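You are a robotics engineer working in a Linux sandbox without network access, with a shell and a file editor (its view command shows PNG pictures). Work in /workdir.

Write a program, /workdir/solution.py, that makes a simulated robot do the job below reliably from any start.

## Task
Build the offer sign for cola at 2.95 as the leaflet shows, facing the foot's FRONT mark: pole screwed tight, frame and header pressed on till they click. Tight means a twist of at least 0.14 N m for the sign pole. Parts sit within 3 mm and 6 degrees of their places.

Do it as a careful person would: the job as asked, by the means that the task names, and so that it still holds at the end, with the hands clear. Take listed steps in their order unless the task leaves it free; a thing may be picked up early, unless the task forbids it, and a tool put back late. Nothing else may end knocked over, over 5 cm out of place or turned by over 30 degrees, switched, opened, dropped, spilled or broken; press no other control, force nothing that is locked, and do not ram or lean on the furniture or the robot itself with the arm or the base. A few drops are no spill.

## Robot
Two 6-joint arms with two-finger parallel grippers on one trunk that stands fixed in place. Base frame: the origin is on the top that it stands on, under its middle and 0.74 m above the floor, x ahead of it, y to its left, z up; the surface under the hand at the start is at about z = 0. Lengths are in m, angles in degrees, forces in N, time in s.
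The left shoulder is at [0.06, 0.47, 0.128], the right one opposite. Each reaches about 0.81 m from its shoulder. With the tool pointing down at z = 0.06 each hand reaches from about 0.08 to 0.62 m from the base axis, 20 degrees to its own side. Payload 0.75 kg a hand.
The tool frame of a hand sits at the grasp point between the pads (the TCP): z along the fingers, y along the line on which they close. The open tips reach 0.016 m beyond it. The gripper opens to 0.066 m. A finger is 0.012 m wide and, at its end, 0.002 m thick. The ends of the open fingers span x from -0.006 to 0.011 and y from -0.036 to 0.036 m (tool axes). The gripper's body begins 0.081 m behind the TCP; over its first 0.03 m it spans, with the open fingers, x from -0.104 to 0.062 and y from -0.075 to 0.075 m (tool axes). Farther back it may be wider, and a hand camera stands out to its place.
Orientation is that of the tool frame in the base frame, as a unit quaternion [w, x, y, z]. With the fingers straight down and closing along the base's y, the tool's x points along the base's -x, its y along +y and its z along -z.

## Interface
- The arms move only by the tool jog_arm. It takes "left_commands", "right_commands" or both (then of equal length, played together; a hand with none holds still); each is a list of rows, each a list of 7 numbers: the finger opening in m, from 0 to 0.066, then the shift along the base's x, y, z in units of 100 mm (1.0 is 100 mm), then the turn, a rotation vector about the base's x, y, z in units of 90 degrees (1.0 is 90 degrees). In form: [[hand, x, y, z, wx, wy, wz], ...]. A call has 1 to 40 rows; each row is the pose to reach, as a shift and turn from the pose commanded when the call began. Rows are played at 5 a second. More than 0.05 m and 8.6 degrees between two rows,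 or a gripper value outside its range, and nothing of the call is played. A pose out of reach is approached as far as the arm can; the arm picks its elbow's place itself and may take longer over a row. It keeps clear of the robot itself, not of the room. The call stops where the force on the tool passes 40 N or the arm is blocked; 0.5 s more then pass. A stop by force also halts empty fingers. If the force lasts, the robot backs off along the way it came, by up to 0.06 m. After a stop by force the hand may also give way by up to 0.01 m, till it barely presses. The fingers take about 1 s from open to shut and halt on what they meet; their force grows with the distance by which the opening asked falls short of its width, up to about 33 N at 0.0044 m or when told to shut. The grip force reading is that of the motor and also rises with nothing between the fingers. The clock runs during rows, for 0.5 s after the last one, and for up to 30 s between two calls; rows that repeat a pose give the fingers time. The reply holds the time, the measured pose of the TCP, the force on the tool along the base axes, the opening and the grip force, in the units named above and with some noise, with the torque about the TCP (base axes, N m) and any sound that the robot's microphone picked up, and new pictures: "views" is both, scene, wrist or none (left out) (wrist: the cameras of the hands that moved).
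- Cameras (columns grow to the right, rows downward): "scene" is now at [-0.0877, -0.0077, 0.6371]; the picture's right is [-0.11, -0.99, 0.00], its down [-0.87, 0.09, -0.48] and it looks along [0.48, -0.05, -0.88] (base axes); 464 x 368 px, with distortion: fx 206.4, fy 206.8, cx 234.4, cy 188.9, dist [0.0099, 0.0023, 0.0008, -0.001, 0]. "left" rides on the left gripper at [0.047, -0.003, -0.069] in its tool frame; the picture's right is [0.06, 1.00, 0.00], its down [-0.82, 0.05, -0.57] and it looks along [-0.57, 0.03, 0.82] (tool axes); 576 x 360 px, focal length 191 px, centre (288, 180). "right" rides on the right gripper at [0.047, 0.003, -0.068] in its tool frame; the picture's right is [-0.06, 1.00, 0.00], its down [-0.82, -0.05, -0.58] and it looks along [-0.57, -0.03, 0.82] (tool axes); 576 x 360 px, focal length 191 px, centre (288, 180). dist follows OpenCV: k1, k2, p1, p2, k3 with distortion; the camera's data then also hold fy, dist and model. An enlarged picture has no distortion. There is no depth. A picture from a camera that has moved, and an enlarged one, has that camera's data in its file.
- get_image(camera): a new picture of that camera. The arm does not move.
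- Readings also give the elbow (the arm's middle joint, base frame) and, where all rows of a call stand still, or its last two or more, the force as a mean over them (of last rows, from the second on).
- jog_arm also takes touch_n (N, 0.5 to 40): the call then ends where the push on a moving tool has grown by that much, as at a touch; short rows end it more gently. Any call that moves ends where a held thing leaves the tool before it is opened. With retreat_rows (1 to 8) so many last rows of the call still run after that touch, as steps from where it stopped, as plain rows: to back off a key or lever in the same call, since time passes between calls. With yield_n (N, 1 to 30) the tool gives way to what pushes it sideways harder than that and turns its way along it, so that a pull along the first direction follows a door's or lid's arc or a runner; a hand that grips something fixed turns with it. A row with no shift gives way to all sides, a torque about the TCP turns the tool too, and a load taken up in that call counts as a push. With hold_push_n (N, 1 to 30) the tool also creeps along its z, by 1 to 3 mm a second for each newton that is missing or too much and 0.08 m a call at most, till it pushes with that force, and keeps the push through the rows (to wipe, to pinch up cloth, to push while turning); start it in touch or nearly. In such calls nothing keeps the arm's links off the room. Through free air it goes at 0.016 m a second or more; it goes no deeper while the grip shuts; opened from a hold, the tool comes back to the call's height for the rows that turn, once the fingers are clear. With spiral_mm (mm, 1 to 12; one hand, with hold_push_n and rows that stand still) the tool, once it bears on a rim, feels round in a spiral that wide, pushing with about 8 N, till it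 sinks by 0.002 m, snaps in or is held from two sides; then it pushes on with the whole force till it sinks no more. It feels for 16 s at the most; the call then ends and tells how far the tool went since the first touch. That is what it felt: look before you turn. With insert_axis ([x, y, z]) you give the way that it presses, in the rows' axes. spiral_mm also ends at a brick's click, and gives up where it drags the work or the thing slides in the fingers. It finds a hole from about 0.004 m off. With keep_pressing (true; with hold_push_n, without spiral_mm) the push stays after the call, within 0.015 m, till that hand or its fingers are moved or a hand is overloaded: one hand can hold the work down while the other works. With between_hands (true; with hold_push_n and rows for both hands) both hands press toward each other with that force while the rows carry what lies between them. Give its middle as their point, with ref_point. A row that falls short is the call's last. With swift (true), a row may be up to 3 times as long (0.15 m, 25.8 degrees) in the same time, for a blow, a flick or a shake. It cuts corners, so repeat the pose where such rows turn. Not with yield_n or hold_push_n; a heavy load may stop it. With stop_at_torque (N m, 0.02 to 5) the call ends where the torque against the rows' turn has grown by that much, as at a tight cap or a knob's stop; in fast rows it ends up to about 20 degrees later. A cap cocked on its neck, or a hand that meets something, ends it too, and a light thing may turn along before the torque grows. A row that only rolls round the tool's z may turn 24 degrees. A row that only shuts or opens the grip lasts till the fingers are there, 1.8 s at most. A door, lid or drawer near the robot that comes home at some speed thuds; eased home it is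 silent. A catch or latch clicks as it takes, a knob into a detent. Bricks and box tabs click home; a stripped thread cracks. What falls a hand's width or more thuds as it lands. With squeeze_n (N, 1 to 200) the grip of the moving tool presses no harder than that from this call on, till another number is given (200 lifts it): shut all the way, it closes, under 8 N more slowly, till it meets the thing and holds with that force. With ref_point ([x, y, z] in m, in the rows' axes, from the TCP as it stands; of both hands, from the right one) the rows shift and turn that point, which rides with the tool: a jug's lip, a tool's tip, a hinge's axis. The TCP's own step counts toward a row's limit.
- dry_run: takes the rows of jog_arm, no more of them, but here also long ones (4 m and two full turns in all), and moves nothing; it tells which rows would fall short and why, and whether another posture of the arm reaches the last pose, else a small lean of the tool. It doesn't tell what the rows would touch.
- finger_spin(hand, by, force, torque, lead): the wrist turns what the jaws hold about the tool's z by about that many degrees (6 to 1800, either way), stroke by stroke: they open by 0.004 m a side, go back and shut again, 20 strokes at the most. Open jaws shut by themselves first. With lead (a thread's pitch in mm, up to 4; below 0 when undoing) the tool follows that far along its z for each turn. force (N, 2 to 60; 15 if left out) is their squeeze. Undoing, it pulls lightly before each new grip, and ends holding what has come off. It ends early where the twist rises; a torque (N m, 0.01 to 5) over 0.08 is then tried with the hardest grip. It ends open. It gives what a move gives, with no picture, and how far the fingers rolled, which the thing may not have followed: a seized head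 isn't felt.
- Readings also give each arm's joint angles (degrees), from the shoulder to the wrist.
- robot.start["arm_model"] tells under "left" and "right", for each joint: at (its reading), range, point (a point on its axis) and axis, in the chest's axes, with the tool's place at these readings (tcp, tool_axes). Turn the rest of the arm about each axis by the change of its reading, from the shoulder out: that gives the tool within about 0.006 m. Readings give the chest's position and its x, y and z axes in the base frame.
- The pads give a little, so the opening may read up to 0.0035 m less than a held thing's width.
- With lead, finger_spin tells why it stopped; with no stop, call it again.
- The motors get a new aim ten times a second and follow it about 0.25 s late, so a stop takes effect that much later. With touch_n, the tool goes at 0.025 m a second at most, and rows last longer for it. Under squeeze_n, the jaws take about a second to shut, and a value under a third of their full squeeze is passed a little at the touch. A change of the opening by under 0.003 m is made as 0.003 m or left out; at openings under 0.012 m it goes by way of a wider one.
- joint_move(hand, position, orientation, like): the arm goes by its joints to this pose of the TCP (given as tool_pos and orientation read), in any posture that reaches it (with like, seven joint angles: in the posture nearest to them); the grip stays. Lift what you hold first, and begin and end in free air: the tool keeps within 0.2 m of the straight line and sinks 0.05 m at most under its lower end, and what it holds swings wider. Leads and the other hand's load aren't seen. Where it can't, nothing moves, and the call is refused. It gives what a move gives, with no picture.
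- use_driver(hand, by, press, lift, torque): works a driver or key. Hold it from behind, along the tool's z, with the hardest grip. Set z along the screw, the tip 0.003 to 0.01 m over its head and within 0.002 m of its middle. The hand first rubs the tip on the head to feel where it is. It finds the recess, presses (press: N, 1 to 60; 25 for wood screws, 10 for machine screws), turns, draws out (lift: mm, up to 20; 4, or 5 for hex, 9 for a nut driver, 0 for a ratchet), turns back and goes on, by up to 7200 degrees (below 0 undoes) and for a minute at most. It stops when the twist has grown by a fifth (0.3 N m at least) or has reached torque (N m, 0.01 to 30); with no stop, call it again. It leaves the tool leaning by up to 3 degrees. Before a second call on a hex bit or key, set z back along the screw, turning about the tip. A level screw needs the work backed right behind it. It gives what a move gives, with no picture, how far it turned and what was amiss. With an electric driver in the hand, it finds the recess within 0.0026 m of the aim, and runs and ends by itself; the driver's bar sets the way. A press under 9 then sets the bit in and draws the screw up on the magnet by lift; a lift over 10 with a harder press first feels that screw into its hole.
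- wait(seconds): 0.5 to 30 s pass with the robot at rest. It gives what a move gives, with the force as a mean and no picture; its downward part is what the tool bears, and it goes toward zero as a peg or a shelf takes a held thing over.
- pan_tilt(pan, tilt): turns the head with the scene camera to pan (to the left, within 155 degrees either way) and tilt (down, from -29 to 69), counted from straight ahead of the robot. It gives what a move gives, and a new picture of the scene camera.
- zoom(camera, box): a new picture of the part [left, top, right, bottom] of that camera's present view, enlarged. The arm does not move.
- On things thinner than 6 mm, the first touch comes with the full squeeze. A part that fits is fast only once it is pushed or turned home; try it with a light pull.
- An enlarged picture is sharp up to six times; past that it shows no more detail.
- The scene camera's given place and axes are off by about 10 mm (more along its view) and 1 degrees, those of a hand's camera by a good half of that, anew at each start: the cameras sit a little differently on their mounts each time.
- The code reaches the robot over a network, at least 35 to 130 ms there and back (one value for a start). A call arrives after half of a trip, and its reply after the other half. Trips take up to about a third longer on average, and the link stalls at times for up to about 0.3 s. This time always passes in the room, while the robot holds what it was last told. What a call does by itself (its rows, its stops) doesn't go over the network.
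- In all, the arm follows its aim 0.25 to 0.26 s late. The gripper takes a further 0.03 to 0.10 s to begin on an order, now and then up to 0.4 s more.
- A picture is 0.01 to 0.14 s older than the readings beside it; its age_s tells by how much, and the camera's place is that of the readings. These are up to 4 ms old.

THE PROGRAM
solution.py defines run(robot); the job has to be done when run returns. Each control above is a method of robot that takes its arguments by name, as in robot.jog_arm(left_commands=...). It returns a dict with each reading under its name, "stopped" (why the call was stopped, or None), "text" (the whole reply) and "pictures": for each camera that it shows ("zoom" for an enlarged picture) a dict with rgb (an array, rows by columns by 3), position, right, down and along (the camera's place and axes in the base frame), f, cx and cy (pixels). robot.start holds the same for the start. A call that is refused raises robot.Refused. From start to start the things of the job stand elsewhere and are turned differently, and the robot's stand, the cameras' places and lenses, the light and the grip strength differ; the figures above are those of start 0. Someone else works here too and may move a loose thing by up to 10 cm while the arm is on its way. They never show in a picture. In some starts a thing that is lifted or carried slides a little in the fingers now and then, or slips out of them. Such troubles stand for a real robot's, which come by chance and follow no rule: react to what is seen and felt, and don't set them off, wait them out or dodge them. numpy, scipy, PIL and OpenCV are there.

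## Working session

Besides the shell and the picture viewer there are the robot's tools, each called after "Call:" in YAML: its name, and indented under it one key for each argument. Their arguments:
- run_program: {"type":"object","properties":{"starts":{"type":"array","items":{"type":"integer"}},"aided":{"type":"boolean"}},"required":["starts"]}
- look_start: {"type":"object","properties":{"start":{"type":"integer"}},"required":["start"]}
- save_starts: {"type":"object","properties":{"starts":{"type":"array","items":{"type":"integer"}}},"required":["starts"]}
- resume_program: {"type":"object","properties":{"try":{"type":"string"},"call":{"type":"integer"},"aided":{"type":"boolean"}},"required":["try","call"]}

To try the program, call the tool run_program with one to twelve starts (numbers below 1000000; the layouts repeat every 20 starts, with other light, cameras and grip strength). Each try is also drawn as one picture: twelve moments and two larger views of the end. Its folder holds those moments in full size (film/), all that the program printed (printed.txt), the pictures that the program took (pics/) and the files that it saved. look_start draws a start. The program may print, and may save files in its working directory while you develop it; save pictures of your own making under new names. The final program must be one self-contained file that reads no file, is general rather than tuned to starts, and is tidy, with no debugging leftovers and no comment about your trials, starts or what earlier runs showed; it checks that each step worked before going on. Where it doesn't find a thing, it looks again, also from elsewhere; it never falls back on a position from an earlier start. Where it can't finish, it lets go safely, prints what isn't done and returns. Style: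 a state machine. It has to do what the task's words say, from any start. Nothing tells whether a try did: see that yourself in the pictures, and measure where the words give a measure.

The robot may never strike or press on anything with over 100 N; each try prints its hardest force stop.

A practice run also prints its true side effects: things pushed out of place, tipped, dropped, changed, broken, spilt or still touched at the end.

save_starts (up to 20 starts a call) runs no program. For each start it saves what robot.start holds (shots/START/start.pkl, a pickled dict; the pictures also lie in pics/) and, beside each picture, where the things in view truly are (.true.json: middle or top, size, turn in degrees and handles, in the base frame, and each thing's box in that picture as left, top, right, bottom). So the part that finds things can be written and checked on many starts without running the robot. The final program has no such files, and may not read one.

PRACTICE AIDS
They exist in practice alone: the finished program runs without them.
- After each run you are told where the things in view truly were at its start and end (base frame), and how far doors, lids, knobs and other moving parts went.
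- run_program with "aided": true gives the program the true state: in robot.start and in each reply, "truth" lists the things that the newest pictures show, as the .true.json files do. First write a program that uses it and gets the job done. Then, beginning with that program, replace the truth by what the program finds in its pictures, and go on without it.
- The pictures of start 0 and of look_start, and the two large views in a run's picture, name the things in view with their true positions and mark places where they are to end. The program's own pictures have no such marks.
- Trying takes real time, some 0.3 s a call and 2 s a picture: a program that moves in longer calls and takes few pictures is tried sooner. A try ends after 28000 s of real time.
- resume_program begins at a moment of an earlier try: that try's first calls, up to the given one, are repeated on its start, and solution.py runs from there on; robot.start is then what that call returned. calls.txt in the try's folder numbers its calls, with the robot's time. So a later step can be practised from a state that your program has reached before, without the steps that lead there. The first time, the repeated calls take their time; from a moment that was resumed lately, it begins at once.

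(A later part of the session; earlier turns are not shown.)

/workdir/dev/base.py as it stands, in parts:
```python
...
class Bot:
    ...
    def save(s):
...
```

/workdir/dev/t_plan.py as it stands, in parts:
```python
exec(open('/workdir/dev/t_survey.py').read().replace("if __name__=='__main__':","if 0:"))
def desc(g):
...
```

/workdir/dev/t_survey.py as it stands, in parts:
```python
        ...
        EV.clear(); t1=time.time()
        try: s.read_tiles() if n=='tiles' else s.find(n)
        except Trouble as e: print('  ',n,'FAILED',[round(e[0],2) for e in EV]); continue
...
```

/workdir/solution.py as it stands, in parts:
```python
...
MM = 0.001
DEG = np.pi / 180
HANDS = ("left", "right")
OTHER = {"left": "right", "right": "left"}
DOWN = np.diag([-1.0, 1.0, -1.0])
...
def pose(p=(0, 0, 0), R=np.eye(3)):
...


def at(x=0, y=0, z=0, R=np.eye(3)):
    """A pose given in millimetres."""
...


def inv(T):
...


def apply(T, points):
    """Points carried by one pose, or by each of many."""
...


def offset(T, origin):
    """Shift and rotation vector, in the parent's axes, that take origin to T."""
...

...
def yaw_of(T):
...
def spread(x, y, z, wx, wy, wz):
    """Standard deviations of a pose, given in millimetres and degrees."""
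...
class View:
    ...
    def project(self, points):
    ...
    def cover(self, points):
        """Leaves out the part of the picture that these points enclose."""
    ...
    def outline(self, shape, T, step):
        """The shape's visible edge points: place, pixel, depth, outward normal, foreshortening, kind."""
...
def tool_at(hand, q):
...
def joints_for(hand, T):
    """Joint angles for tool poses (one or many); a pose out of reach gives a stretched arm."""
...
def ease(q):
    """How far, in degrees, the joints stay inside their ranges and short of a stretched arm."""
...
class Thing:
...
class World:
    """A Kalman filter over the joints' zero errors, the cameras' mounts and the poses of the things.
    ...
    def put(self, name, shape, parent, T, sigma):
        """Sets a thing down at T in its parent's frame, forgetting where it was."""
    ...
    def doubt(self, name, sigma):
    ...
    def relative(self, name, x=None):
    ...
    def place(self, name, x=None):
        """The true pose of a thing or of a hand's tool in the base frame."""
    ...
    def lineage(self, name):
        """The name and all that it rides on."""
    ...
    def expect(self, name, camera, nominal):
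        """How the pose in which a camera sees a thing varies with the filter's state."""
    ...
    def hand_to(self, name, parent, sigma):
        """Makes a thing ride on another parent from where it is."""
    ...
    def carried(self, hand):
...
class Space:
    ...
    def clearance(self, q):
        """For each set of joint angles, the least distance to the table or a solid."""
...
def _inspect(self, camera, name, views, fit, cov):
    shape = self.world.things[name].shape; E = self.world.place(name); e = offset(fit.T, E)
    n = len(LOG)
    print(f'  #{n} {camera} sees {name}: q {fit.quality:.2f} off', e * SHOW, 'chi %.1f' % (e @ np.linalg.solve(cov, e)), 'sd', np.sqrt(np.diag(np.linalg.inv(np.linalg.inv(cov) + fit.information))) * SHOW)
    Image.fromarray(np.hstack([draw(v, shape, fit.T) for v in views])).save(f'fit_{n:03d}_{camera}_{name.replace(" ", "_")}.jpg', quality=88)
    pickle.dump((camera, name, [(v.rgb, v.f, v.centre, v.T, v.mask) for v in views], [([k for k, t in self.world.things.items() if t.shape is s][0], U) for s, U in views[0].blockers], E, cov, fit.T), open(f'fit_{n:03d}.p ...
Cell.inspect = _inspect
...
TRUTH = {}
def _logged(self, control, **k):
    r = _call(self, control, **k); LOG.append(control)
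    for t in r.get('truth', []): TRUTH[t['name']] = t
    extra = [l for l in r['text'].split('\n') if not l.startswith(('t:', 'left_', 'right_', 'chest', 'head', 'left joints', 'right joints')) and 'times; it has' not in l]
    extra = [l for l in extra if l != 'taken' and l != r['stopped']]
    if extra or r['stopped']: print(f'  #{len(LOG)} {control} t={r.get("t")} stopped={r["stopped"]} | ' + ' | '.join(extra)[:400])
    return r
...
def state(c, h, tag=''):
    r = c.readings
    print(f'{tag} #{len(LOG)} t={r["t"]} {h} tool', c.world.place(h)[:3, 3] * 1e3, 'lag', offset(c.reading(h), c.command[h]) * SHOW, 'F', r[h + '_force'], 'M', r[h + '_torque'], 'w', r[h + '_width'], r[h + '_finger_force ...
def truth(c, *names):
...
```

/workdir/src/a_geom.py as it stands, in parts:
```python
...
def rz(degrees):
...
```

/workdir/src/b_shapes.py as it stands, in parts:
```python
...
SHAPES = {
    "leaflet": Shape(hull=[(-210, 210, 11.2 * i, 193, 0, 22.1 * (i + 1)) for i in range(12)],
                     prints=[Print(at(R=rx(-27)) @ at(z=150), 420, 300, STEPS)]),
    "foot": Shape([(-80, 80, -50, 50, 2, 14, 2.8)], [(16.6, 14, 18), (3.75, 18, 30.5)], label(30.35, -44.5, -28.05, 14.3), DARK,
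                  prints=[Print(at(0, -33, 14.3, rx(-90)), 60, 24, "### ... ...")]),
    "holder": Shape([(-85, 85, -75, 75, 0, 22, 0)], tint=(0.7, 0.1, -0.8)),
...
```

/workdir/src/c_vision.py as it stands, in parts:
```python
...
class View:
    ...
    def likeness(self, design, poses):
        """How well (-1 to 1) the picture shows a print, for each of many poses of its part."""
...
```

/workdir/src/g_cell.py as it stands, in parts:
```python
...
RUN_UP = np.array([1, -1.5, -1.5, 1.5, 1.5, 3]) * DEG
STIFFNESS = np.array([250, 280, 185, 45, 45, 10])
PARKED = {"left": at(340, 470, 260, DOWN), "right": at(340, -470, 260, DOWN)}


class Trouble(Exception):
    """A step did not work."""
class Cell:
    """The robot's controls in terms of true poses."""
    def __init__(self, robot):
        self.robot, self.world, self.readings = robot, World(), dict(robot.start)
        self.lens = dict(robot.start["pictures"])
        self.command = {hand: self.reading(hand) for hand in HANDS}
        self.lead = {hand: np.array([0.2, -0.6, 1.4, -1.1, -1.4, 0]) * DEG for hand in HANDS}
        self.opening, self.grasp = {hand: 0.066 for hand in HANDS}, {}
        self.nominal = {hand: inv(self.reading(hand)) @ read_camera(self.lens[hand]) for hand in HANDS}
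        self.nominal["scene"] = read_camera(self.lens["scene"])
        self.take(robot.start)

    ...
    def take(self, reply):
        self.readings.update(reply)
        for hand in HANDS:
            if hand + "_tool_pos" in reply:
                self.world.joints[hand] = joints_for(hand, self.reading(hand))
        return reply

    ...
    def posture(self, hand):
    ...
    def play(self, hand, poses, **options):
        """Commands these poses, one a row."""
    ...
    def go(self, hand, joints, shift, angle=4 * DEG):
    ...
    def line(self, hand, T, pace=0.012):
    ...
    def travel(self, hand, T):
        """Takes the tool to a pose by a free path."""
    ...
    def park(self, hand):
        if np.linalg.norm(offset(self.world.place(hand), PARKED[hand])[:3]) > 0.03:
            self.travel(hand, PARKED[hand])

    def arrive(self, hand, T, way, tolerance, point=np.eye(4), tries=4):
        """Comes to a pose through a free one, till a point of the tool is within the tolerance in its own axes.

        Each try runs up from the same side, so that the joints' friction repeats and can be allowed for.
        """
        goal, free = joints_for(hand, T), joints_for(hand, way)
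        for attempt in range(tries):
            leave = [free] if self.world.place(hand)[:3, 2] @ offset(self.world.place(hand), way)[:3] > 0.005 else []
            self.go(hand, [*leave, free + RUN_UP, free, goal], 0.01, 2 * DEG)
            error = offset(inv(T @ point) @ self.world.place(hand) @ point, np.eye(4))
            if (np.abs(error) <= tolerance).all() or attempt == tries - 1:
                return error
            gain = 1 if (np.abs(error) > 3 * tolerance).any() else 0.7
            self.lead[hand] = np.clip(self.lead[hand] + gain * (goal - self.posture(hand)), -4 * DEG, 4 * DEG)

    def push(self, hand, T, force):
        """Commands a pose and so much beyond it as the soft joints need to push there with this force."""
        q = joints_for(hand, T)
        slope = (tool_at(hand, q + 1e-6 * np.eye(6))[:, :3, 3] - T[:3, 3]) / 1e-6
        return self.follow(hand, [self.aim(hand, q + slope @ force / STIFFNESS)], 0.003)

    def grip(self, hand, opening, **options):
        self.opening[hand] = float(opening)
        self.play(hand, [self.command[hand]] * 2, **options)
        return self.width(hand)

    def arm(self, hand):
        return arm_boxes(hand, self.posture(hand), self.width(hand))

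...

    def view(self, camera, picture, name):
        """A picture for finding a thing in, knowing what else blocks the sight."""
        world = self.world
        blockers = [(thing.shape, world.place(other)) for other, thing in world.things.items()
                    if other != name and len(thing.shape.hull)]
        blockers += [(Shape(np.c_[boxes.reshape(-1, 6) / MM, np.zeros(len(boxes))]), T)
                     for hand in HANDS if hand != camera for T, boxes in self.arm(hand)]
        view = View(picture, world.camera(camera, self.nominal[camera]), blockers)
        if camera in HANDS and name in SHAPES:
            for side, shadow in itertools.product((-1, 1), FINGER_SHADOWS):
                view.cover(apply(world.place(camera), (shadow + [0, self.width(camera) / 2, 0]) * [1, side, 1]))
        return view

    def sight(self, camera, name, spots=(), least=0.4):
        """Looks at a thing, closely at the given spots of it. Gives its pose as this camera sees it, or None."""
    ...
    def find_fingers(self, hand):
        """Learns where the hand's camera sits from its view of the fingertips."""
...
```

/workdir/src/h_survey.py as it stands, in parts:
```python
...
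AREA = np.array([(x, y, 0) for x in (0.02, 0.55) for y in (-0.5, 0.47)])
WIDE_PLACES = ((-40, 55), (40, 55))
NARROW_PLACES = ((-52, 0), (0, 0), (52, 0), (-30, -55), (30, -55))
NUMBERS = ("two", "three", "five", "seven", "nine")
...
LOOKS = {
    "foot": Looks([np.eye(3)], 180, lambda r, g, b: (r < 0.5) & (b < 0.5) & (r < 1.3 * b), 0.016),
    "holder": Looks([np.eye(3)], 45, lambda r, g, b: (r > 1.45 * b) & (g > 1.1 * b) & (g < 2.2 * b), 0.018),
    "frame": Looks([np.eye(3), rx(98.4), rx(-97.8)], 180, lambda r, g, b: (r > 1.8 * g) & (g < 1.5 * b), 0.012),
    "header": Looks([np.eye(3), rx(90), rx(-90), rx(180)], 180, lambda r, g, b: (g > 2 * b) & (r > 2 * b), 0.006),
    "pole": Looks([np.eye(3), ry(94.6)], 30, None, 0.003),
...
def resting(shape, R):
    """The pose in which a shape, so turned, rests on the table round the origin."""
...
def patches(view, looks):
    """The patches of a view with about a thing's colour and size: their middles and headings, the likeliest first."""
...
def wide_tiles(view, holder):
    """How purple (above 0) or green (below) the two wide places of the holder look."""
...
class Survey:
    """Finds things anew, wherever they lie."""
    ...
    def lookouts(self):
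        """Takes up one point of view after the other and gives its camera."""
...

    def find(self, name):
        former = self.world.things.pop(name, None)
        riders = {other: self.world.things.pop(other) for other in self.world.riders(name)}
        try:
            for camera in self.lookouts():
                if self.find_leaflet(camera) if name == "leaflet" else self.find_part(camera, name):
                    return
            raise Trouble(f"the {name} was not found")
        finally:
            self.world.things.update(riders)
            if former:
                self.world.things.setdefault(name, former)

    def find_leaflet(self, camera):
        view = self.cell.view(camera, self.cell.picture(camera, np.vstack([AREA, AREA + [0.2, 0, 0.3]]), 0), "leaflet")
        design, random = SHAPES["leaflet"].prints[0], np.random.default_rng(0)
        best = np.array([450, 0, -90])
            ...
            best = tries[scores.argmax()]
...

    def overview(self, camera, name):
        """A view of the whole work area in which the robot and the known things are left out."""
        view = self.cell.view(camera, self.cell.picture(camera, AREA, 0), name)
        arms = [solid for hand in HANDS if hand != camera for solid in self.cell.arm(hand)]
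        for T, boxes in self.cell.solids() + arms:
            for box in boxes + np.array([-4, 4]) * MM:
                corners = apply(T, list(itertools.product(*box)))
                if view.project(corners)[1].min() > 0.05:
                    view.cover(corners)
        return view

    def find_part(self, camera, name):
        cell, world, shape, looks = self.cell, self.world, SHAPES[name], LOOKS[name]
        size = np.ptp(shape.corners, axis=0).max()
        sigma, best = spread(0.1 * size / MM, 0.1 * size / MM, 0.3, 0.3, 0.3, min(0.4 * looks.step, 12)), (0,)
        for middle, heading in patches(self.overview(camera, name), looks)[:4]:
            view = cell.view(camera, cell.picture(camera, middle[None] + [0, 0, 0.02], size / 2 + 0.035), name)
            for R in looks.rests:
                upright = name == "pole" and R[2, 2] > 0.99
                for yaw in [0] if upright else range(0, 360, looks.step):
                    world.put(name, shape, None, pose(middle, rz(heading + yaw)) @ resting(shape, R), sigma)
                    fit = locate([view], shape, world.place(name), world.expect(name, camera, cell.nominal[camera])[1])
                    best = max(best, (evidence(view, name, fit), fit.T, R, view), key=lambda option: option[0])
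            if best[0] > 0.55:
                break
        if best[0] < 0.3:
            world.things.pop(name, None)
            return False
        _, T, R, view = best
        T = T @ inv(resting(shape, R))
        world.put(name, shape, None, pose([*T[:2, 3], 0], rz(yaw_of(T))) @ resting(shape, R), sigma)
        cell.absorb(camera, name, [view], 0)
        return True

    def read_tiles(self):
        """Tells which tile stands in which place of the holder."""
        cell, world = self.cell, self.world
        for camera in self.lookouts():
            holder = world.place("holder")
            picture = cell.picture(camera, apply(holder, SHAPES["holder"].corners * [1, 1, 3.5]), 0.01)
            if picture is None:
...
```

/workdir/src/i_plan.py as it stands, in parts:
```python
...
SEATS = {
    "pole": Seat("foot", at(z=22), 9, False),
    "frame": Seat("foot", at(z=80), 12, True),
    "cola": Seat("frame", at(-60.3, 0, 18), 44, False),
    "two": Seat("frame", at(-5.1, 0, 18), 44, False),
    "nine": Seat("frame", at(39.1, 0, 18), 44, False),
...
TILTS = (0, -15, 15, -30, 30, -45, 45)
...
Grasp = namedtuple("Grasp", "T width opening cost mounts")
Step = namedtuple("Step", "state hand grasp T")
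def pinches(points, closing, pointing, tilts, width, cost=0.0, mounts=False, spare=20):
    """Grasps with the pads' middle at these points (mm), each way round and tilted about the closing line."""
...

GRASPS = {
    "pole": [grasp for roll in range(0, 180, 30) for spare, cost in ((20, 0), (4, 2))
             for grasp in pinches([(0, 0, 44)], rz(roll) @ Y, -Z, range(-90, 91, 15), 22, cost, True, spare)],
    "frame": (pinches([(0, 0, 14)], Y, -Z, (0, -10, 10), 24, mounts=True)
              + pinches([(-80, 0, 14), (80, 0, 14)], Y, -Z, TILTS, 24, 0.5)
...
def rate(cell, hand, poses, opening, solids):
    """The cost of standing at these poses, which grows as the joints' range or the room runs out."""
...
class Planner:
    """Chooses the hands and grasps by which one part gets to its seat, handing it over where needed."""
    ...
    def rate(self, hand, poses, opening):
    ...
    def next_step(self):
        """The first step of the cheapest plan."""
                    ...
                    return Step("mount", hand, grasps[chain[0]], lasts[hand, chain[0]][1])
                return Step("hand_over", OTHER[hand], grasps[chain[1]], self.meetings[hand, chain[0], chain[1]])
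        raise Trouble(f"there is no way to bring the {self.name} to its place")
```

```bash
cd /workdir; export OMP_NUM_THREADS=1 OPENBLAS_NUM_THREADS=1
python3 - <<'E'
s=open('/workdir/src/i_plan.py').read()
a=s.index('GRASPS = {'); b=s.index('    "frame": (pinches')
s=s[:a]+'''def pole_grasps():
    tilts = (0, -30, 30, -45, 45, -60, 60, -75, 75, -90, 90)
    grasps = [grasp for roll in range(30, 180, 30) for grasp in pinches([(0, 0, 44)], rz(roll) @ Y, -Z, tilts, 22, mounts=True)]
    for spare, cost in ((20, 0), (4, 2)):
        grasps += pinches([(0, 0, 44)], Y, -Z, tilts, 22, cost, True, spare)
        grasps += pinches([(0, 0, 9)], Y, X, TILTS[:3], 29, cost, False, spare) + pinches([(0, 0, 9)], Y, -X, TILTS[:3], 29, cost, False, spare)
    return grasps


GRASPS = {
    "pole": pole_grasps(),
'''+s[b:]
open('/workdir/src/i_plan.py','w').write(s)
E
timeout 550 python3 dev/t_plan.py 0 1 2 3 4 5 6 7 8 9 > /tmp/a.txt 2>&1 & timeout 550 python3 dev/t_plan.py 10 11 12 13 14 15 16 17 18 19 > /tmp/b.txt 2>&1; wait; cat /tmp/a.txt /tmp/b.txt | cut -d';' -f1; grep -h -o '[a-z]* [lr] [^;]*HO [^;]*HO [^;]*' /tmp/a.txt /tmp/b.txt; grep -c FAILED /tmp/a.txt /tmp/b.txt
```

```text
== 0 pole l 0,0,44/60 c1.6 M c0.0
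== 1 pole l 0,0,9/90 c0.2 HO r 0,0,44/0 M c0.0
== 2 pole l 0,0,9/90 c0.2 HO r 0,0,44/0 M c0.0
== 3 pole l 0,0,44/45 c2.9 M c0.0
== 4 pole l 0,0,44/75 c1.4 M c0.1
== 5 pole l 0,0,44/75 c1.3 M c0.1
== 6 pole l 0,0,9/90 c0.2 HO r 0,0,44/0 M c0.0
== 7 pole r 0,0,44/45 c2.9 M c0.0
== 8 pole r 0,0,44/60 c3.0 M c0.0
== 9 pole l 0,0,9/90 c0.2 HO r 0,0,44/0 M c0.0
== 10 pole l 0,0,9/105 c13.2 HO r 0,0,44/0 M c0.0
== 11 pole l 0,0,9/90 c0.2 HO r 0,0,44/0 M c0.0
== 12 pole l 0,0,44/60 c1.5 M c0.0
== 13 pole l 0,0,44/0 c0.0 M c0.0
== 14 pole l 0,0,44/75 c1.3 M c0.4
== 15 pole l 0,0,44/75 c2.2 M c0.2
== 16 pole l 0,0,44/0 c0.0 M c0.0
== 17 pole r 0,0,44/60 c1.7 M c0.0
== 18 pole l 0,0,44/45 c3.4 M c0.0
== 19 pole l 0,0,44/60 c1.5 M c0.0
five r 0,0,60/15 c0.0 HO l 9,0,14/90 HO r 0,0,60/15 M c0.0
five r 0,0,60/0 c0.0 HO l 9,0,14/90 HO r 0,0,60/30 M c0.2
two l 0,0,60/45 c1.2 HO r 9,0,14/90 HO l 0,0,60/0 M c0.0
header l -65,-3,19/90 c0.9 HO r 60,0,11/180 HO l 0,0,27/0 M c0.0
/tmp/a.txt:0
/tmp/b.txt:0
```

```bash
cd /workdir; cat > src/j_job.py <<'E'


# ---------------------------------------------------------------- the job

SETBACKS = 12
SEARCH = ((0, 0), (0, 0), (0, 1), (0, -1), (1, 0), (-1, 0))
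GRIP_SLACK = spread(2.5, 0.3, 3, 1, 3, 1)
SLIDE = spread(2, 0.2, 2, 0.5, 3, 0.5)
TIGHT = 0.24


class Missing(Trouble):
    def __init__(self, name):
        super().__init__(f"the {name} is not where it was")
        self.name = name


class Job:
    """The state machine: each state is a method that gives the name of the next one."""

    def __init__(self, robot):
        self.cell = Cell(robot)
        self.world, self.finder = self.cell.world, Survey(self.cell)
        self.todo, self.unknown = list(SEATS), ["leaflet", "foot", "holder", "frame", "header", "tiles", "pole"]
        self.step, self.setbacks = None, []

    def run(self, state="calibrate"):
        while state != "done":
            try:
                state = getattr(self, state)()
            except (Trouble, self.cell.robot.Refused) as trouble:
                print(f"Setback in {state}: {trouble}.")
                self.setbacks.append(trouble)
                if state in ("give_up", "finish"):
                    state = {"give_up": "finish", "finish": "done"}[state]
                else:
                    state = "recover" if len(self.setbacks) < SETBACKS else "give_up"
        print("Not done: " + ", ".join(self.todo) + "." if self.todo else "The sign is built.")

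    @property
    def part(self):
        return self.todo[0]

    # States

    def calibrate(self):
        for hand in HANDS:
            self.cell.find_fingers(hand)
        return "survey"

    def survey(self):
        while self.unknown:
            self.finder.find(self.unknown[0])
            self.unknown.pop(0)
        return "choose"

    def choose(self):
        if not self.todo:
            return "finish"
        self.step = Planner(self.cell, self.part).next_step()
        if self.step.state != "hand_over":
            self.cell.park(OTHER[self.step.hand])
        return self.step.state

    def pick(self):
        cell, world, name = self.cell, self.world, self.part
        _, hand, grasp, _ = self.step
        planned = world.place(name)
        cell.grip(hand, grasp.opening)
        cell.travel(hand, planned @ grasp.T @ at(z=-90))
        parent = world.things[name].parent
        if parent:
            self.see(hand, parent)
        elif not self.finder.confirm(hand, name):
            raise Missing(name)
        if (np.abs(offset(world.place(name), planned)) > spread(30, 30, 30, 15, 15, 15)).any():
            return "choose"
        self.take_hold(hand, grasp)
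        cell.line(hand, at(z=50) @ world.place(hand))
        self.in_hand(hand)
        return "choose"

    def hand_over(self):
        cell, world = self.cell, self.world
        _, taker, grasp, T = self.step
        giver = OTHER[taker]
        cell.park(taker)
        cell.travel(giver, T @ inv(world.relative(self.part)))
        self.in_hand(giver)
        cell.grip(taker, grasp.opening)
        cell.travel(taker, world.place(self.part) @ grasp.T @ at(z=-90))
        self.take_hold(taker, grasp)
        self.let_go(giver)
        self.in_hand(taker)
        return "choose"

    def mount(self):
        cell, world, name = self.cell, self.world, self.part
        hand, seat = self.step.hand, SEATS[name]
        cell.travel(hand, world.place(seat.parent) @ self.step.T @ at(z=seat.entry + 40) @ inv(world.relative(name)))
        for aside in SEARCH:
            T = self.line_up(hand, aside)
            cell.clicked = False
            cell.push(hand, at(z=max(seat.entry - 13, 0)) @ T, -8 * Z)
            if offset(world.place(hand), T)[2] < (seat.entry - 5) * MM:
                break
            cell.line(hand, at(z=seat.entry + 15) @ T)
        else:
            raise Trouble(f"the {name} does not enter its place")
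        cell.line(hand, T, 0.005)
        for force in range(14, 45, 5) if seat.clicks else [4]:
            if not cell.clicked and cell.readings[hand + "_force"][2] < 35:
                cell.push(hand, T, -force * Z)
        cell.line(hand, T, 0.005)
        if seat.clicks and not cell.clicked:
            raise Trouble(f"the {name} does not click")
        world.put(name, SHAPES[name], seat.parent, self.step.T, spread(0.5, 0.5, 2, 0.5, 0.5, 1))
        world.doubt("foot", spread(1, 1, 0, 0, 0, 0.5))
        self.let_go(hand)
        return "screw" if name == "pole" else "check"

    def screw(self):
        cell, world = self.cell, self.world
        hand, first, last = screwing(cell)
        self.step = self.step._replace(hand=hand)
        cell.park(OTHER[hand])
        cell.grip(hand, 0.056)
        cell.travel(hand, round_collar(hand, world.place("foot"), first) @ at(z=-90))
        turned, snug = 0, False
        while turned < 6 * 360:
            for _ in range(2):
                T = round_collar(hand, self.see(hand, "foot"), first)
                cell.arrive(hand, T, T @ at(z=-20), spread(1.5, 1, 1.5, 1, 1, 10))
            if cell.grip(hand, 0, squeeze_n=200 if snug else 20) < 0.024:
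                raise Missing("pole")
            stopped = cell.roll(hand, 45, 1.5, stop_at_torque=TIGHT) if snug else cell.roll(hand, last - first, 12, stop_at_torque=0.14)
            angle = cell.posture(hand)[5] / DEG - first
            cell.grip(hand, 0.056, squeeze_n=200)
            world.doubt("foot", spread(1, 1, 0, 0, 0, 1))
            if snug and stopped:
                world.put("pole", SHAPES["pole"], "foot", at(z=18), spread(0.2, 0.2, 2, 0.3, 0.3, 1))
                cell.line(hand, T @ at(z=-75))
                return "check"
            cell.roll(hand, -angle, 22)
            turned, snug = turned + max(angle, 45), stopped
        raise Trouble("the pole does not come tight")

    def check(self):
        hand, name = self.step.hand, self.part
        wanted = self.parent_seen(hand) @ (at(z=18) if name == "pole" else SEATS[name].T)
        error = offset(inv(wanted) @ self.see(hand, name), np.eye(4))
        if (np.abs(error) > spread(2.5, 2.5, 2.5, 4, 4, 180 if name == "pole" else 4)).any():
            raise Trouble(f"the {name} does not sit in its place")
        self.todo.pop(0)
        return "choose"

    def recover(self):
        """Backs off, and notes what has to be looked for again."""
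        cell, world, trouble = self.cell, self.world, self.setbacks[-1]
        for hand in sorted(HANDS, key=lambda hand: len(world.carried(hand))):
            for name in world.carried(hand):
                if not cell.holds(hand):
                    del world.things[name]
                    self.unknown.append(name)
            if not world.carried(hand) and cell.opening[hand] == 0:
                cell.grip(hand, min(cell.width(hand) + 0.02, 0.066), squeeze_n=200)
            cell.withdraw(hand)
        if isinstance(trouble, Missing) and trouble.name in world.things:
            root = world.lineage(trouble.name)[-1]
            again = len(self.setbacks) > 1 and str(self.setbacks[-2]) == str(trouble)
            if root not in HANDS:
                self.unknown.append(trouble.name if again else root)
        return "survey"

    def give_up(self):
        """Sets down on the table what a hand still holds."""
        cell, world = self.cell, self.world
        for hand in HANDS:
            cell.withdraw(hand)
            for name in world.carried(hand):
                T = free_place(cell, hand)
                cell.travel(hand, at(z=60) @ T)
                cell.line(hand, T, 0.005)
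                world.hand_to(name, None, GRIP_SLACK)
                self.let_go(hand)
        return "finish"

    def finish(self):
        for hand in HANDS:
            self.cell.park(hand)
        return "done"

    # What the states share

    def see(self, hand, name, spots=()):
        """A thing's pose as a hand's camera sees it."""
        T = self.cell.sight(hand, name, spots, 0.2)
        if T is None:
            raise Missing(name)
        return T

    def in_hand(self, hand):
        """Checks that the part is still held, and gives the tool's pose in the part's frame."""
        if not self.cell.holds(hand):
            raise Trouble(f"the {self.part} has left the hand")
        self.world.doubt(self.part, SLIDE)
        return inv(self.see(hand, self.part)) @ self.world.place(hand)

    def parent_seen(self, hand):
        """The pose of what the part goes on. The frame hides under the header, so there the foot stands for it."""
        if self.part in ("pole", "frame"):
            return self.see(hand, "foot")
        if self.part == "header":
            return self.see(hand, "foot") @ self.world.relative("frame")
        x = SEATS[self.part].T[0, 3] / MM
        return self.see(hand, "frame", [[(x - 25, 0, 62), (x + 25, 0, 62)]])

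    def take_hold(self, hand, grasp):
        """Brings the fingers round the part, looking at it on the way, and shuts them."""
        cell, world, name = self.cell, self.world, self.part
        tolerance = spread(1.5, 1, 2, 1, 1.5, 1.5)
        cell.line(hand, self.see(hand, name) @ grasp.T @ at(z=-45))
        for _ in range(4):
            T = self.see(hand, name) @ grasp.T
            if cell.is_at(hand, T @ at(z=-16), 1.3 * tolerance):
                break
            cell.arrive(hand, T @ at(z=-16), T @ at(z=-45), tolerance)
        cell.line(hand, T, 0.005)
        cell.grasp[hand] = grasp
        cell.grip(hand, 0)
        if not cell.holds(hand):
            raise Missing(name)
        world.put(name, SHAPES[name], hand, inv(grasp.T), GRIP_SLACK)

    def let_go(self, hand):
        self.cell.grip(hand, self.cell.grasp[hand].width + 0.02)
        self.cell.line(hand, self.world.place(hand) @ at(z=-45))

    def line_up(self, hand, aside):
        """Brings the part just over its place, a little aside if asked. Gives the tool's pose for the part at home."""
        cell, entry = self.cell, SEATS[self.part].entry
        tolerance = spread(0.6, 0.5, 1.5, 0.6, 0.5, 0.4)
        for _ in range(4):
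            G = self.in_hand(hand)
            T = self.parent_seen(hand) @ at(*aside) @ self.step.T @ G
            if cell.is_at(hand, at(z=entry + 4) @ T, 1.3 * tolerance, inv(G)):
                break
            cell.arrive(hand, at(z=entry + 4) @ T, at(z=entry + 22) @ T, tolerance, inv(G))
        return T


def run(robot):
    Job(robot).run()
E
cat >> src/i_plan.py <<'E'


def round_collar(hand, foot, roll):
    """The upright tool pose with the pads round the pole's collar, at this angle of the last joint."""
    q = joints_for(hand, pose(apply(foot, 40 * MM * Z), DOWN))
    return tool_at(hand, np.r_[q[:5], roll * DEG]) @ at(x=-1)


def screwing(cell):
    """The hand that screws the pole best, and the angles of its last joint between which it turns freely."""
    solids, rolls, options = cell.solids(without=["pole"]), range(-150, 151, 30), []
    for hand in HANDS:
        poses = [round_collar(hand, cell.world.place("foot"), roll) for roll in rolls]
        costs = [rate(cell, hand, [T, T @ at(z=-90)], 0.056, solids) for T in poses]
        options += [(max(costs[i:j + 1]) - (j - i), hand, rolls[i], rolls[j]) for i in range(len(rolls)) for j in range(i + 2, len(rolls))]
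    if min(options)[0] == np.inf:
        raise Trouble("no hand can turn the pole")
    return min(options)[1:]


def free_place(cell, hand):
    """A tool pose, leaning as now, at which the hand's load is down on a clear part of the table."""
    space, random, R = cell.space(hand), np.random.default_rng(0), cell.world.place(hand)[:3, :3]
    height = 2 * MM - (space.points @ R.T)[:, 2].min()
    for x, y, yaw in random.uniform((0.1, -0.45, -180), (0.5, 0.45, 180), (300, 3)):
        T = pose((x, y, height), rz(yaw) @ R)
        q = joints_for(hand, np.array([T, at(z=60) @ T]))
        if ease(q).min() > 10 and space.clearance(q, -1).min() > 0.03:
            return T
    raise Trouble("there is no room to set the part down")
E
python3 - <<'E'
s=open('/workdir/src/g_cell.py').read()
s=s.replace("""        self.opening, self.grasp = {hand: 0.066 for hand in HANDS}, {}
""","""        self.opening, self.grasp, self.clicked = {hand: 0.066 for hand in HANDS}, {}, False
""")
s=s.replace("""        self.readings.update(reply)
        for hand""","""        self.readings.update(reply)
        self.clicked |= "snap" in reply.get("text", "")
        for hand""")
a=s.index("    def arrive("); b=s.index("    def push(")
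s=s[:a]+'''    def withdraw(self, hand):
        """Leaves whatever the hand is near, lifting a load and drawing empty fingers back, and parks it."""
        T = self.world.place(hand)
        away = at(z=50) @ T if self.world.carried(hand) else T @ at(z=-50)
        if not self.is_at(hand, PARKED[hand], NEAR) and ease(joints_for(hand, away)) > 0:
            self.line(hand, away)
        self.park(hand)

    def is_at(self, hand, T, tolerance, point=np.eye(4)):
        """Whether a point of the tool is within the tolerance, in its own axes, of where this pose puts it."""
        return (np.abs(offset(inv(T @ point) @ self.world.place(hand) @ point, np.eye(4))) <= tolerance).all()

    def arrive(self, hand, T, way, tolerance, point=np.eye(4)):
        """Comes to a pose through a free one.

        Each try runs up from the same side, so that the joints' friction repeats and can be allowed for.
        """
        goal, free = joints_for(hand, T), joints_for(hand, way)
        for _ in range(4):
            self.go(hand, [free, free + RUN_UP, free, goal], 0.012, 2 * DEG)
            if self.is_at(hand, T, tolerance, point):
                return
            gain = 0.7 if self.is_at(hand, T, 3 * tolerance, point) else 1
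            self.lead[hand] = np.clip(self.lead[hand] + gain * (goal - self.posture(hand)), -4 * DEG, 4 * DEG)

'''+s[b:]
s=s.replace("""        if np.linalg.norm(offset(self.world.place(hand), PARKED[hand])[:3]) > 0.03:
""","""        if not self.is_at(hand, PARKED[hand], NEAR):
""")
s=s.replace("""PARKED = {"left": at(340, 470, 260, DOWN), "right": at(340, -470, 260, DOWN)}
""","""PARKED = {"left": at(340, 470, 260, DOWN), "right": at(340, -470, 260, DOWN)}
NEAR = spread(40, 40, 40, 20, 20, 20)
""")
s=s.replace("""    def grip(self, hand, opening, **options):""",'''    def roll(self, hand, angle, step, **options):
        """Rolls the tool about its z, so many degrees a row. Tells whether it was stopped."""
        start, count = self.command[hand], int(abs(angle) / step) + 1
        poses = [start @ at(R=rz(angle * (i + 1) / count)) for i in range(count)]
        rows = int(160 / step)
        return any(self.play(hand, poses[i:i + rows], **options)["stopped"] for i in range(0, count, rows))

    def grip(self, hand, opening, **options):''')
s=s.replace("""    def arm(self, hand):""",'''    def holds(self, hand):
        width = self.grasp[hand].width
        return max(width - 0.005, 0.001) < self.width(hand) < width + 0.003

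    def arm(self, hand):''')
open('/workdir/src/g_cell.py','w').write(s)

s=open('/workdir/src/h_survey.py').read()
a=s.index("    def find(self, name):"); b=s.index("    def find_leaflet")
s=s[:a]+'''    def find(self, name):
        search = {"leaflet": self.find_leaflet, "tiles": self.read_tiles}.get(name, lambda camera: self.find_part(camera, name))
        if not any(search(camera) for camera in self.lookouts()):
            raise Trouble(f"no camera shows the {name}")

'''+s[b:]
a=s.index("    def overview(")
s=s[:a]+'''    def overview(self, camera, name):
        """A view of the whole work area in which the robot and the other known things are left out."""
        view = self.cell.view(camera, self.cell.picture(camera, AREA, 0), name, alone=True)
        arms = [solid for hand in HANDS if hand != camera for solid in self.cell.arm(hand)]
        for T, boxes in self.cell.solids(without=[name]) + arms:
            for box in boxes + np.array([-4, 4]) * MM:
                corners = apply(T, list(itertools.product(*box)))
                if view.project(corners)[1].min() > 0.05:
                    view.cover(corners)
        return view

    def find_part(self, camera, name):
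        return self.examine(camera, name, patches(self.overview(camera, name), LOOKS[name])[:4])

    def confirm(self, camera, name):
        """Takes a closer look at a thing on the table, with an open mind as to which way round it is."""
        T = max((self.world.place(name) @ inv(resting(SHAPES[name], R)) for R in LOOKS[name].rests), key=lambda T: T[2, 2])
        return self.examine(camera, name, [(T[:3, 3] * [1, 1, 0], yaw_of(T))])

    def examine(self, camera, name, places):
        """Tries each way that a thing can rest at each place (middle, heading), and keeps the one that fits."""
        cell, world, shape, looks = self.cell, self.world, SHAPES[name], LOOKS[name]
        size, former = np.ptp(shape.corners, axis=0).max(), world.things.get(name)
        sigma, best = spread(0.1 * size / MM, 0.1 * size / MM, 0.3, 0.3, 0.3, min(0.4 * looks.step, 12)), (0,)
        for middle, heading in places:
            picture = cell.picture(camera, middle[None] + [0, 0, 0.02], size / 2 + 0.035)
            if picture is None or best[0] > 0.55:
                continue
            view = cell.view(camera, picture, name, alone=True)
            for R in looks.rests:
                for yaw in [0] if name == "pole" and R[2, 2] > 0.99 else range(0, 360, looks.step):
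                    world.put(name, shape, None, pose(middle, rz(heading + yaw)) @ resting(shape, R), sigma)
                    fit = locate([view], shape, world.place(name), world.expect(name, camera, cell.nominal[camera])[1])
                    best = max(best, (evidence(view, name, fit), fit.T, R, view), key=lambda option: option[0])
        if best[0] < 0.3:
            world.things.pop(name, None)
            world.things.update({name: former} if former else {})
            return False
        _, T, R, view = best
        T = T @ inv(resting(shape, R))
        world.put(name, shape, None, pose([*T[:2, 3], 0], rz(yaw_of(T))) @ resting(shape, R), sigma)
        cell.absorb(camera, name, [view], 0)
        return True

    def read_tiles(self, camera):
        """Tells which tile stands in which place of the holder."""
        cell, world = self.cell, self.world
        holder = world.place("holder")
        picture = cell.picture(camera, apply(holder, SHAPES["holder"].corners * [1, 1, 3.5]), 0.01)
        if picture is None:
            return False
        view = cell.view(camera, picture, "holder")
        shifts = list(itertools.product(range(-4, 5), range(-8, 9)))
        scores = np.array([[view.likeness(SHAPES[name].prints[0], [holder @ at(x + dx, y, 10 + dz) for dx, dz in shifts]).max()
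                            for x, y in NARROW_PLACES] for name in NUMBERS])
        order = max(itertools.permutations(range(5)), key=lambda order: scores[range(5), order].sum())
        purple = wide_tiles(view, holder)
        if scores[range(5), order].min() < 0.6 or np.ptp(purple) < 0.05:
            return False
        places = [WIDE_PLACES[purple.argmax()], WIDE_PLACES[purple.argmin()], *(NARROW_PLACES[i] for i in order)]
        for name, (x, y) in zip(("cola", "tea", *NUMBERS), places):
            world.put(name, SHAPES[name], "holder", at(x, y, 10), spread(0.5, 0.3, 0.3, 1, 0.5, 0.5))
        return True
'''
open('/workdir/src/h_survey.py','w').write(s)
s=open('/workdir/src/g_cell.py').read()
s=s.replace('''    def view(self, camera, picture, name):
        """A picture for finding a thing in, knowing what else blocks the sight."""
        world = self.world
        blockers = [(thing.shape, world.place(other)) for other, thing in world.things.items()
                    if other != name and len(thing.shape.hull)]
''','''    def view(self, camera, picture, name, alone=False):
        """A picture for finding a thing in, knowing what blocks the sight (alone: but for what rides on it)."""
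        world = self.world
        blockers = [(thing.shape, world.place(other)) for other, thing in world.things.items()
                    if len(thing.shape.hull) and other != name and not (alone and name in world.lineage(other))]
''')
open('/workdir/src/g_cell.py','w').write(s)
s=open('/workdir/dev/t_survey.py').read()
s=s.replace("s.read_tiles() if n=='tiles' else s.find(n)","s.find(n)")
open('/workdir/dev/t_survey.py','w').write(s)
E
cat > dev/dbg.py <<'E'


# ---- development harness
import pickle, time, base64, zlib, io
from PIL import Image
np.set_printoptions(precision=1, suppress=True, linewidth=200)
SHOW = np.array([1e3] * 3 + [1 / DEG] * 3)
LOG = []; TRUTH = {}; OFFSET = [0]; CELL = []
def N(): return len(LOG) + OFFSET[0]
def draw(view, shape, T):
    im = (255 * (view.rgb / 255.) ** 0.7).astype(np.uint8).copy()
    im[view.mask == 0] = im[view.mask == 0] * 0.7
    pts, uv, depth, n, l, kind = view.outline(shape, T, 1.5 * MM)
    for (u, v), k in zip(uv, kind):
        cv2.circle(im, (int(u * 16), int(v * 16)), 10, [(0, 255, 255), (0, 0, 255), (0, 255, 0), (255, 0, 255)][k], -1, cv2.LINE_AA, 4)
    return im
_locate = locate; LAST = []
def locate(views, shape, E, cov):
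    fit = _locate(views, shape, E, cov); LAST[:] = [views, shape, E, cov, fit]; return fit
_absorb = Cell.absorb
def absorb(self, camera, name, views, least):
    r = _absorb(self, camera, name, views, least); views, shape, E, cov, fit = LAST; e = offset(fit.T, E); n = N()
    print(f'    #{n} {camera} sees {name}: q {fit.quality:.2f} off', e * SHOW, 'chi %.0f' % (e @ np.linalg.solve(cov, e)), 'sd', np.sqrt(np.diag(np.linalg.inv(np.linalg.inv(cov) + fit.information))) * SHOW, '' if r is not None else 'REJECTED')
    Image.fromarray(np.hstack([draw(v, shape, fit.T) for v in views])).save(f'fit_{n:03d}_{camera}_{name.replace(" ", "_")}.jpg', quality=85)
    key = {id(s): k for k, s in SHAPES.items()}
    pickle.dump((camera, name, [(v.rgb, v.f, v.centre, v.T, v.mask) for v in views], [(key.get(id(s)), U) for s, U in views[0].blockers], E, cov, fit.T), open(f'fit_{n:03d}.pkl', 'wb'))
    return r
Cell.absorb = absorb
_evidence = evidence; EV = []
def evidence(view, name, fit):
    EV.append((_evidence(view, name, fit), fit.T)); return EV[-1][0]
_examine = Survey.examine
def examine(self, camera, name, places):
    EV.clear(); r = _examine(self, camera, name, places)
    if EV:
        b, T = max(EV, key=lambda e: e[0])
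        o = [e for e, U in EV if np.linalg.norm(U[:3, 3] - T[:3, 3]) > .015 or (U[:3, 2] @ T[:3, 2] < .9 if name == 'pole' else np.abs(offset(U, T)[3:]).max() > .35)]
        print(f'    examined {name} by {camera}: best {b:.2f} next {max(o, default=0):.2f} at', T[:3, 3] * 1e3, 'z', T[:3, 2])
    return r
Survey.examine = examine
_call = Cell.call
def _logged(self, control, **k):
    r = _call(self, control, **k); LOG.append(control)
    for t in r.get('truth', []): TRUTH[t['name']] = t
    extra = [l for l in r['text'].split('\n') if not l.startswith(('t:', 'left_', 'right_', 'chest', 'head', 'left joints', 'right joints')) and 'times; it has' not in l]
    extra = [l for l in extra if l != 'taken' and l != r['stopped']]
    if extra or r['stopped']: print(f'    #{N()} {control} t={r.get("t")} stopped={r["stopped"]} | ' + ' | '.join(extra)[:300])
    return r
Cell.call = _logged
_arrive = Cell.arrive
def arrive(self, hand, T, way, tol, point=np.eye(4)):
    n = N(); _arrive(self, hand, T, way, tol, point)
    print(f'    #{N()} arrive {hand} in {N() - n}:', offset(inv(T @ point) @ self.world.place(hand) @ point, np.eye(4)) * SHOW)
Cell.arrive = arrive
_push = Cell.push
def push(self, hand, T, force):
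    r = _push(self, hand, T, force)
    print(f'    #{N()} push {force[2]:.0f}: off', offset(self.world.place(hand), T) * SHOW, 'F', self.readings[hand + '_force']); return r
Cell.push = push
_grip = Cell.grip
def grip(self, hand, opening, **k):
    r = _grip(self, hand, opening, **k)
    if opening == 0: print(f'    #{N()} {hand} shut on {r * 1e3:.1f} force', self.readings[hand + '_finger_force'])
    return r
Cell.grip = grip
_roll = Cell.roll
def roll(self, hand, angle, step, **k):
    q = self.world.joints[hand][5]; r = _roll(self, hand, angle, step, **k)
    if k: print(f'    #{N()} rolled {(self.world.joints[hand][5] - q) / DEG:.0f} torque', self.readings[hand + '_torque'], 'width', self.width(hand))
    return r
Cell.roll = roll
_is_at = Cell.is_at
def is_at(self, hand, T, tol, point=np.eye(4)):
    import sys
    r = _is_at(self, hand, T, tol, point)
    if sys._getframe(1).f_code.co_name in ('line_up', 'take_hold'): print('      there?', r, offset(inv(T @ point) @ self.world.place(hand) @ point, np.eye(4)) * SHOW)
    return r
Cell.is_at = is_at
def freeze(job):
    c, w = job.cell, job.world
    d = {k: v for k, v in c.__dict__.items() if k not in ('robot', 'world', 'grasp', 'lens', 'readings')}
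    d['readings'] = {k: v for k, v in c.readings.items() if k.startswith(('left', 'right', 't')) and k != 'truth'}
    step = job.step and (job.step.state, job.step.hand, tuple(job.step.grasp), job.step.T)
    return dict(cell=d, lens={k: v | {'rgb': v['rgb'].shape} for k, v in c.lens.items()}, grasp={k: tuple(g) for k, g in c.grasp.items()},
                world={k: v for k, v in w.__dict__.items() if k != 'things'}, things={n: (t.parent, t.reference, t.index) for n, t in w.things.items() if n in SHAPES},
                job={k: v for k, v in job.__dict__.items() if k not in ('cell', 'world', 'finder', 'step', 'setbacks')}, step=step, calls=N())
def thaw(robot, st):
    job = Job.__new__(Job); c = job.cell = Cell.__new__(Cell); w = job.world = c.world = World(); c.robot = robot
    c.__dict__.update(st['cell']); w.__dict__.update(st['world']); job.__dict__.update(st['job']); job.setbacks = []; job.finder = Survey(c)
    c.lens = {k: v | {'rgb': np.zeros(v['rgb'])} for k, v in st['lens'].items()}; c.grasp = {k: Grasp(*g) for k, g in st['grasp'].items()}
    w.things = {n: Thing(SHAPES[n], *t) for n, t in st['things'].items()}
    s = st['step']; job.step = s and Step(s[0], s[1], Grasp(*s[2]), s[3]); OFFSET[0] = st['calls']
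    return job
def _wrap(name):
    f = getattr(Job, name)
    def g(self):
        tag = self.todo[0] if self.todo else ''
        if name != 'choose':
            s = self.step; more = ''
            if name in ('pick', 'hand_over', 'mount'): more = f'{s.hand} pad {apply(s.grasp.T, [.002, 0, .008]) * 1e3} z {s.grasp.T[:3, 2]} x {s.grasp.T[:3, 0]} open {s.grasp.opening * 1e3:.0f}'
            print(f'== {name} {tag} #{N()} t={self.cell.readings["t"]} cpu={time.process_time():.0f}', more)
        pickle.dump(freeze(self) | dict(state=name), open(f'state_{N():03d}_{name}_{tag}.pkl', 'wb'))
        if (name, tag) == STOP: return 'done'
        return f(self)
    setattr(Job, name, g)
for _n in ('survey', 'choose', 'pick', 'hand_over', 'mount', 'screw', 'check', 'recover', 'give_up', 'finish'): _wrap(_n)
STOP = None; BLOB = None
def run(robot):
    if BLOB:
        st = pickle.loads(zlib.decompress(base64.b64decode(BLOB))); thaw(robot, st).run(st['state'])
    else: Job(robot).run()
E
cat > dev/mk.py <<'E'
"""mk.py [state.pkl] [extra.py] [state:part to stop at]: builds solution.py from src with the harness"""
import sys,glob,pickle,base64,zlib
s=''.join(open(f).read() for f in sorted(glob.glob('/workdir/src/[a-y]_*.py')))
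if 'final' not in sys.argv:
    s+=open('/workdir/dev/dbg.py').read()
    for a in sys.argv[1:]:
        if a.endswith('.pkl'):
            raw=open(a,'rb').read(); s+='BLOB=%r\n'%base64.b64encode(zlib.compress(raw)).decode(); print('resume at call',pickle.loads(raw)['calls'])
        elif a.endswith('.py'): s+=open(a).read()
        else: s+='STOP=%r\n'%(tuple(a.split(':')),)
open('/workdir/solution.py','w').write(s); compile(s,'solution.py','exec')
E
python3 dev/mk.py; python3 -m pyflakes solution.py 2>/dev/null | head
```

```text
(no output)
```

Call:
run_program:
  starts: [13]

```text
start 13: the program ran to its end; ended at 796 s after 447 calls; force stops 1, the hardest at 56 N; side effects: none; picture: runs/021_start13/film.png
truly, at the start (base frame, m): sign foot middle [0.263, 0.002, 0.016], turned -63.0 degrees; cola tile middle [0.353, -0.239, 0.043], turned -122.0 degrees; number two tile middle [0.258, -0.288, 0.043], turned -122.0 degrees; number nine tile middle [0.223, -0.24, 0.043], turned -122.0 degrees; number five tile middle [0.313, -0.2, 0.043], turned -122.0 degrees; sign pole middle [0.139, 0.091, 0.037], turned -94.0 degrees; price frame middle [0.207, 0.282, 0.042], turned -67.0 degrees; sign header middle [0.34, 0.227, 0.019], turned -114.0 degrees; number three tile middle [0.255, -0.19, 0.043], turned -122.0 degrees; number seven tile middle [0.285, -0.244, 0.043], turned -122.0 degrees; tea tile middle [0.311, -0.307, 0.043], turned -122.0 degrees; tile holder middle [0.285, -0.244, 0.011], turned -122.0 degrees; leaflet middle [0.574, -0.053, 0.133], turned -101.0 degrees
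truly, at the end (base frame, m): sign foot middle [0.259, 0.01, 0.016], turned -65.0 degrees; cola tile middle [0.227, 0.061, 0.131], turned -58.0 degrees; number two tile middle [0.45, -0.402, 0.002], turned -172.0 degrees; number nine tile middle [0.219, -0.242, 0.043], turned -123.0 degrees; number five tile middle [0.309, -0.202, 0.043], turned -123.0 degrees; sign pole middle [0.259, 0.01, 0.055], turned -70.0 degrees; price frame middle [0.259, 0.01, 0.123], turned -58.0 degrees; sign header middle [0.34, 0.227, 0.019], turned -114.0 degrees; tea tile middle [0.306, -0.309, 0.043], turned -123.0 degrees; number seven tile middle [0.281, -0.246, 0.043], turned -123.0 degrees; tile holder middle [0.281, -0.246, 0.011], turned -123.0 degrees; number three tile middle [0.251, -0.191, 0.043], turned -123.0 degrees
: 1, the hardest at 56 N
    #427 jog_arm t=741.3 stopped=None | stops so far: 1, the hardest at 56 N
    #427 arrive right in 4: [-1.1 -4.5 -6.4 -1.2 -0.8  0.3]
    #428 right sees two: q 0.51 off [-0.4 -0.2 -0.4  0.4  0.3  0.2] chi 3 sd [0.3 0.6 1.9 1.4 0.3 0.3] 
    #430 right sees frame: q 0.84 off [ 0.5  0.2  0.1 -0.1 -0.1  0.1] chi 0 sd [0.4 0.7 0.9 0.4 0.3 0.1] 
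      there? False [-0.4 -3.5 -7.1 -1.5 -0.1  0.5]
    #431 jog_arm t=744.7 stopped=None | stops so far: 1, the hardest at 56 N
    #432 jog_arm t=747.3 stopped=None | stops so far: 1, the hardest at 56 N
    #433 jog_arm t=749.5 stopped=None | stops so far: 1, the hardest at 56 N
    #434 jog_arm t=751.7 stopped=None | stops so far: 1, the hardest at 56 N
    #434 arrive right in 4: [10.1  5.5  6.7  0.3  0.3 -0.8]
    #435 right sees two: q 0.07 off [-0.4  1.  -0.5 -2.  -1.6  0.1] chi 2 sd [0.6 1.3 2.  1.3 0.5 0.4] REJECTED
Setback in mount: the two is not where it was.
== recover two #435 t=751.7 cpu=95 
    #436 jog_arm t=758.1 stopped=None | stops so far: 1, the hardest at 56 N
== survey two #436 t=758.1 cpu=95 
== mount two #436 t=758.1 cpu=95 right pad [ 0.7 -0.2 60.2] z [-0.2  0.  -1. ] x [ 1.  -0.  -0.2] open 24
    #437 jog_arm t=764.0 stopped=None | stops so far: 1, the hardest at 56 N
    #438 right sees two: q 0.10 off [-1.8  4.9  4.7 -2.7 -1.9 -0.2] chi 10 sd [0.6 1.4 2.6 3.4 1.7 0.5] REJECTED
Setback in mount: the two is not where it was.
== recover two #438 t=764.0 cpu=95 
    #439 jog_arm t=770.0 stopped=None | stops so far: 1, the hardest at 56 N
== survey two #439 t=770.0 cpu=95 
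== mount two #439 t=770.0 cpu=95 right pad [ 0.7 -0.2 60.2] z [-0.2  0.  -1. ] x [ 1.  -0.  -0.2] open 24
    #440 jog_arm t=775.6 stopped=None | stops so far: 1, the hardest at 56 N
    #441 right sees two: q 0.13 off [-1.2  3.   1.2 -7.1 -6.5  1.1] chi 13 sd [1.  2.  3.4 3.9 1.6 0.7] REJECTED
Setback in mount: the two is not where it was.
== give_up two #441 t=775.6 cpu=96 
    #442 jog_arm t=781.5 stopped=None | stops so far: 1, the hardest at 56 N
    #443 jog_arm t=785.8 stopped=None | stops so far: 1, the hardest at 56 N
    #444 jog_arm t=789.0 stopped=None | stops so far: 1, the hardest at 56 N
    #445 jog_arm t=790.4 stopped=None | stops so far: 1, the hardest at 56 N
    #446 jog_arm t=791.8 stopped=None | stops so far: 1, the hardest at 56 N
== finish two #446 t=791.8 cpu=96 
    #447 jog_arm t=795.7 stopped=None | stops so far: 1, the hardest at 56 N
Not done: two, nine, five, header.
```

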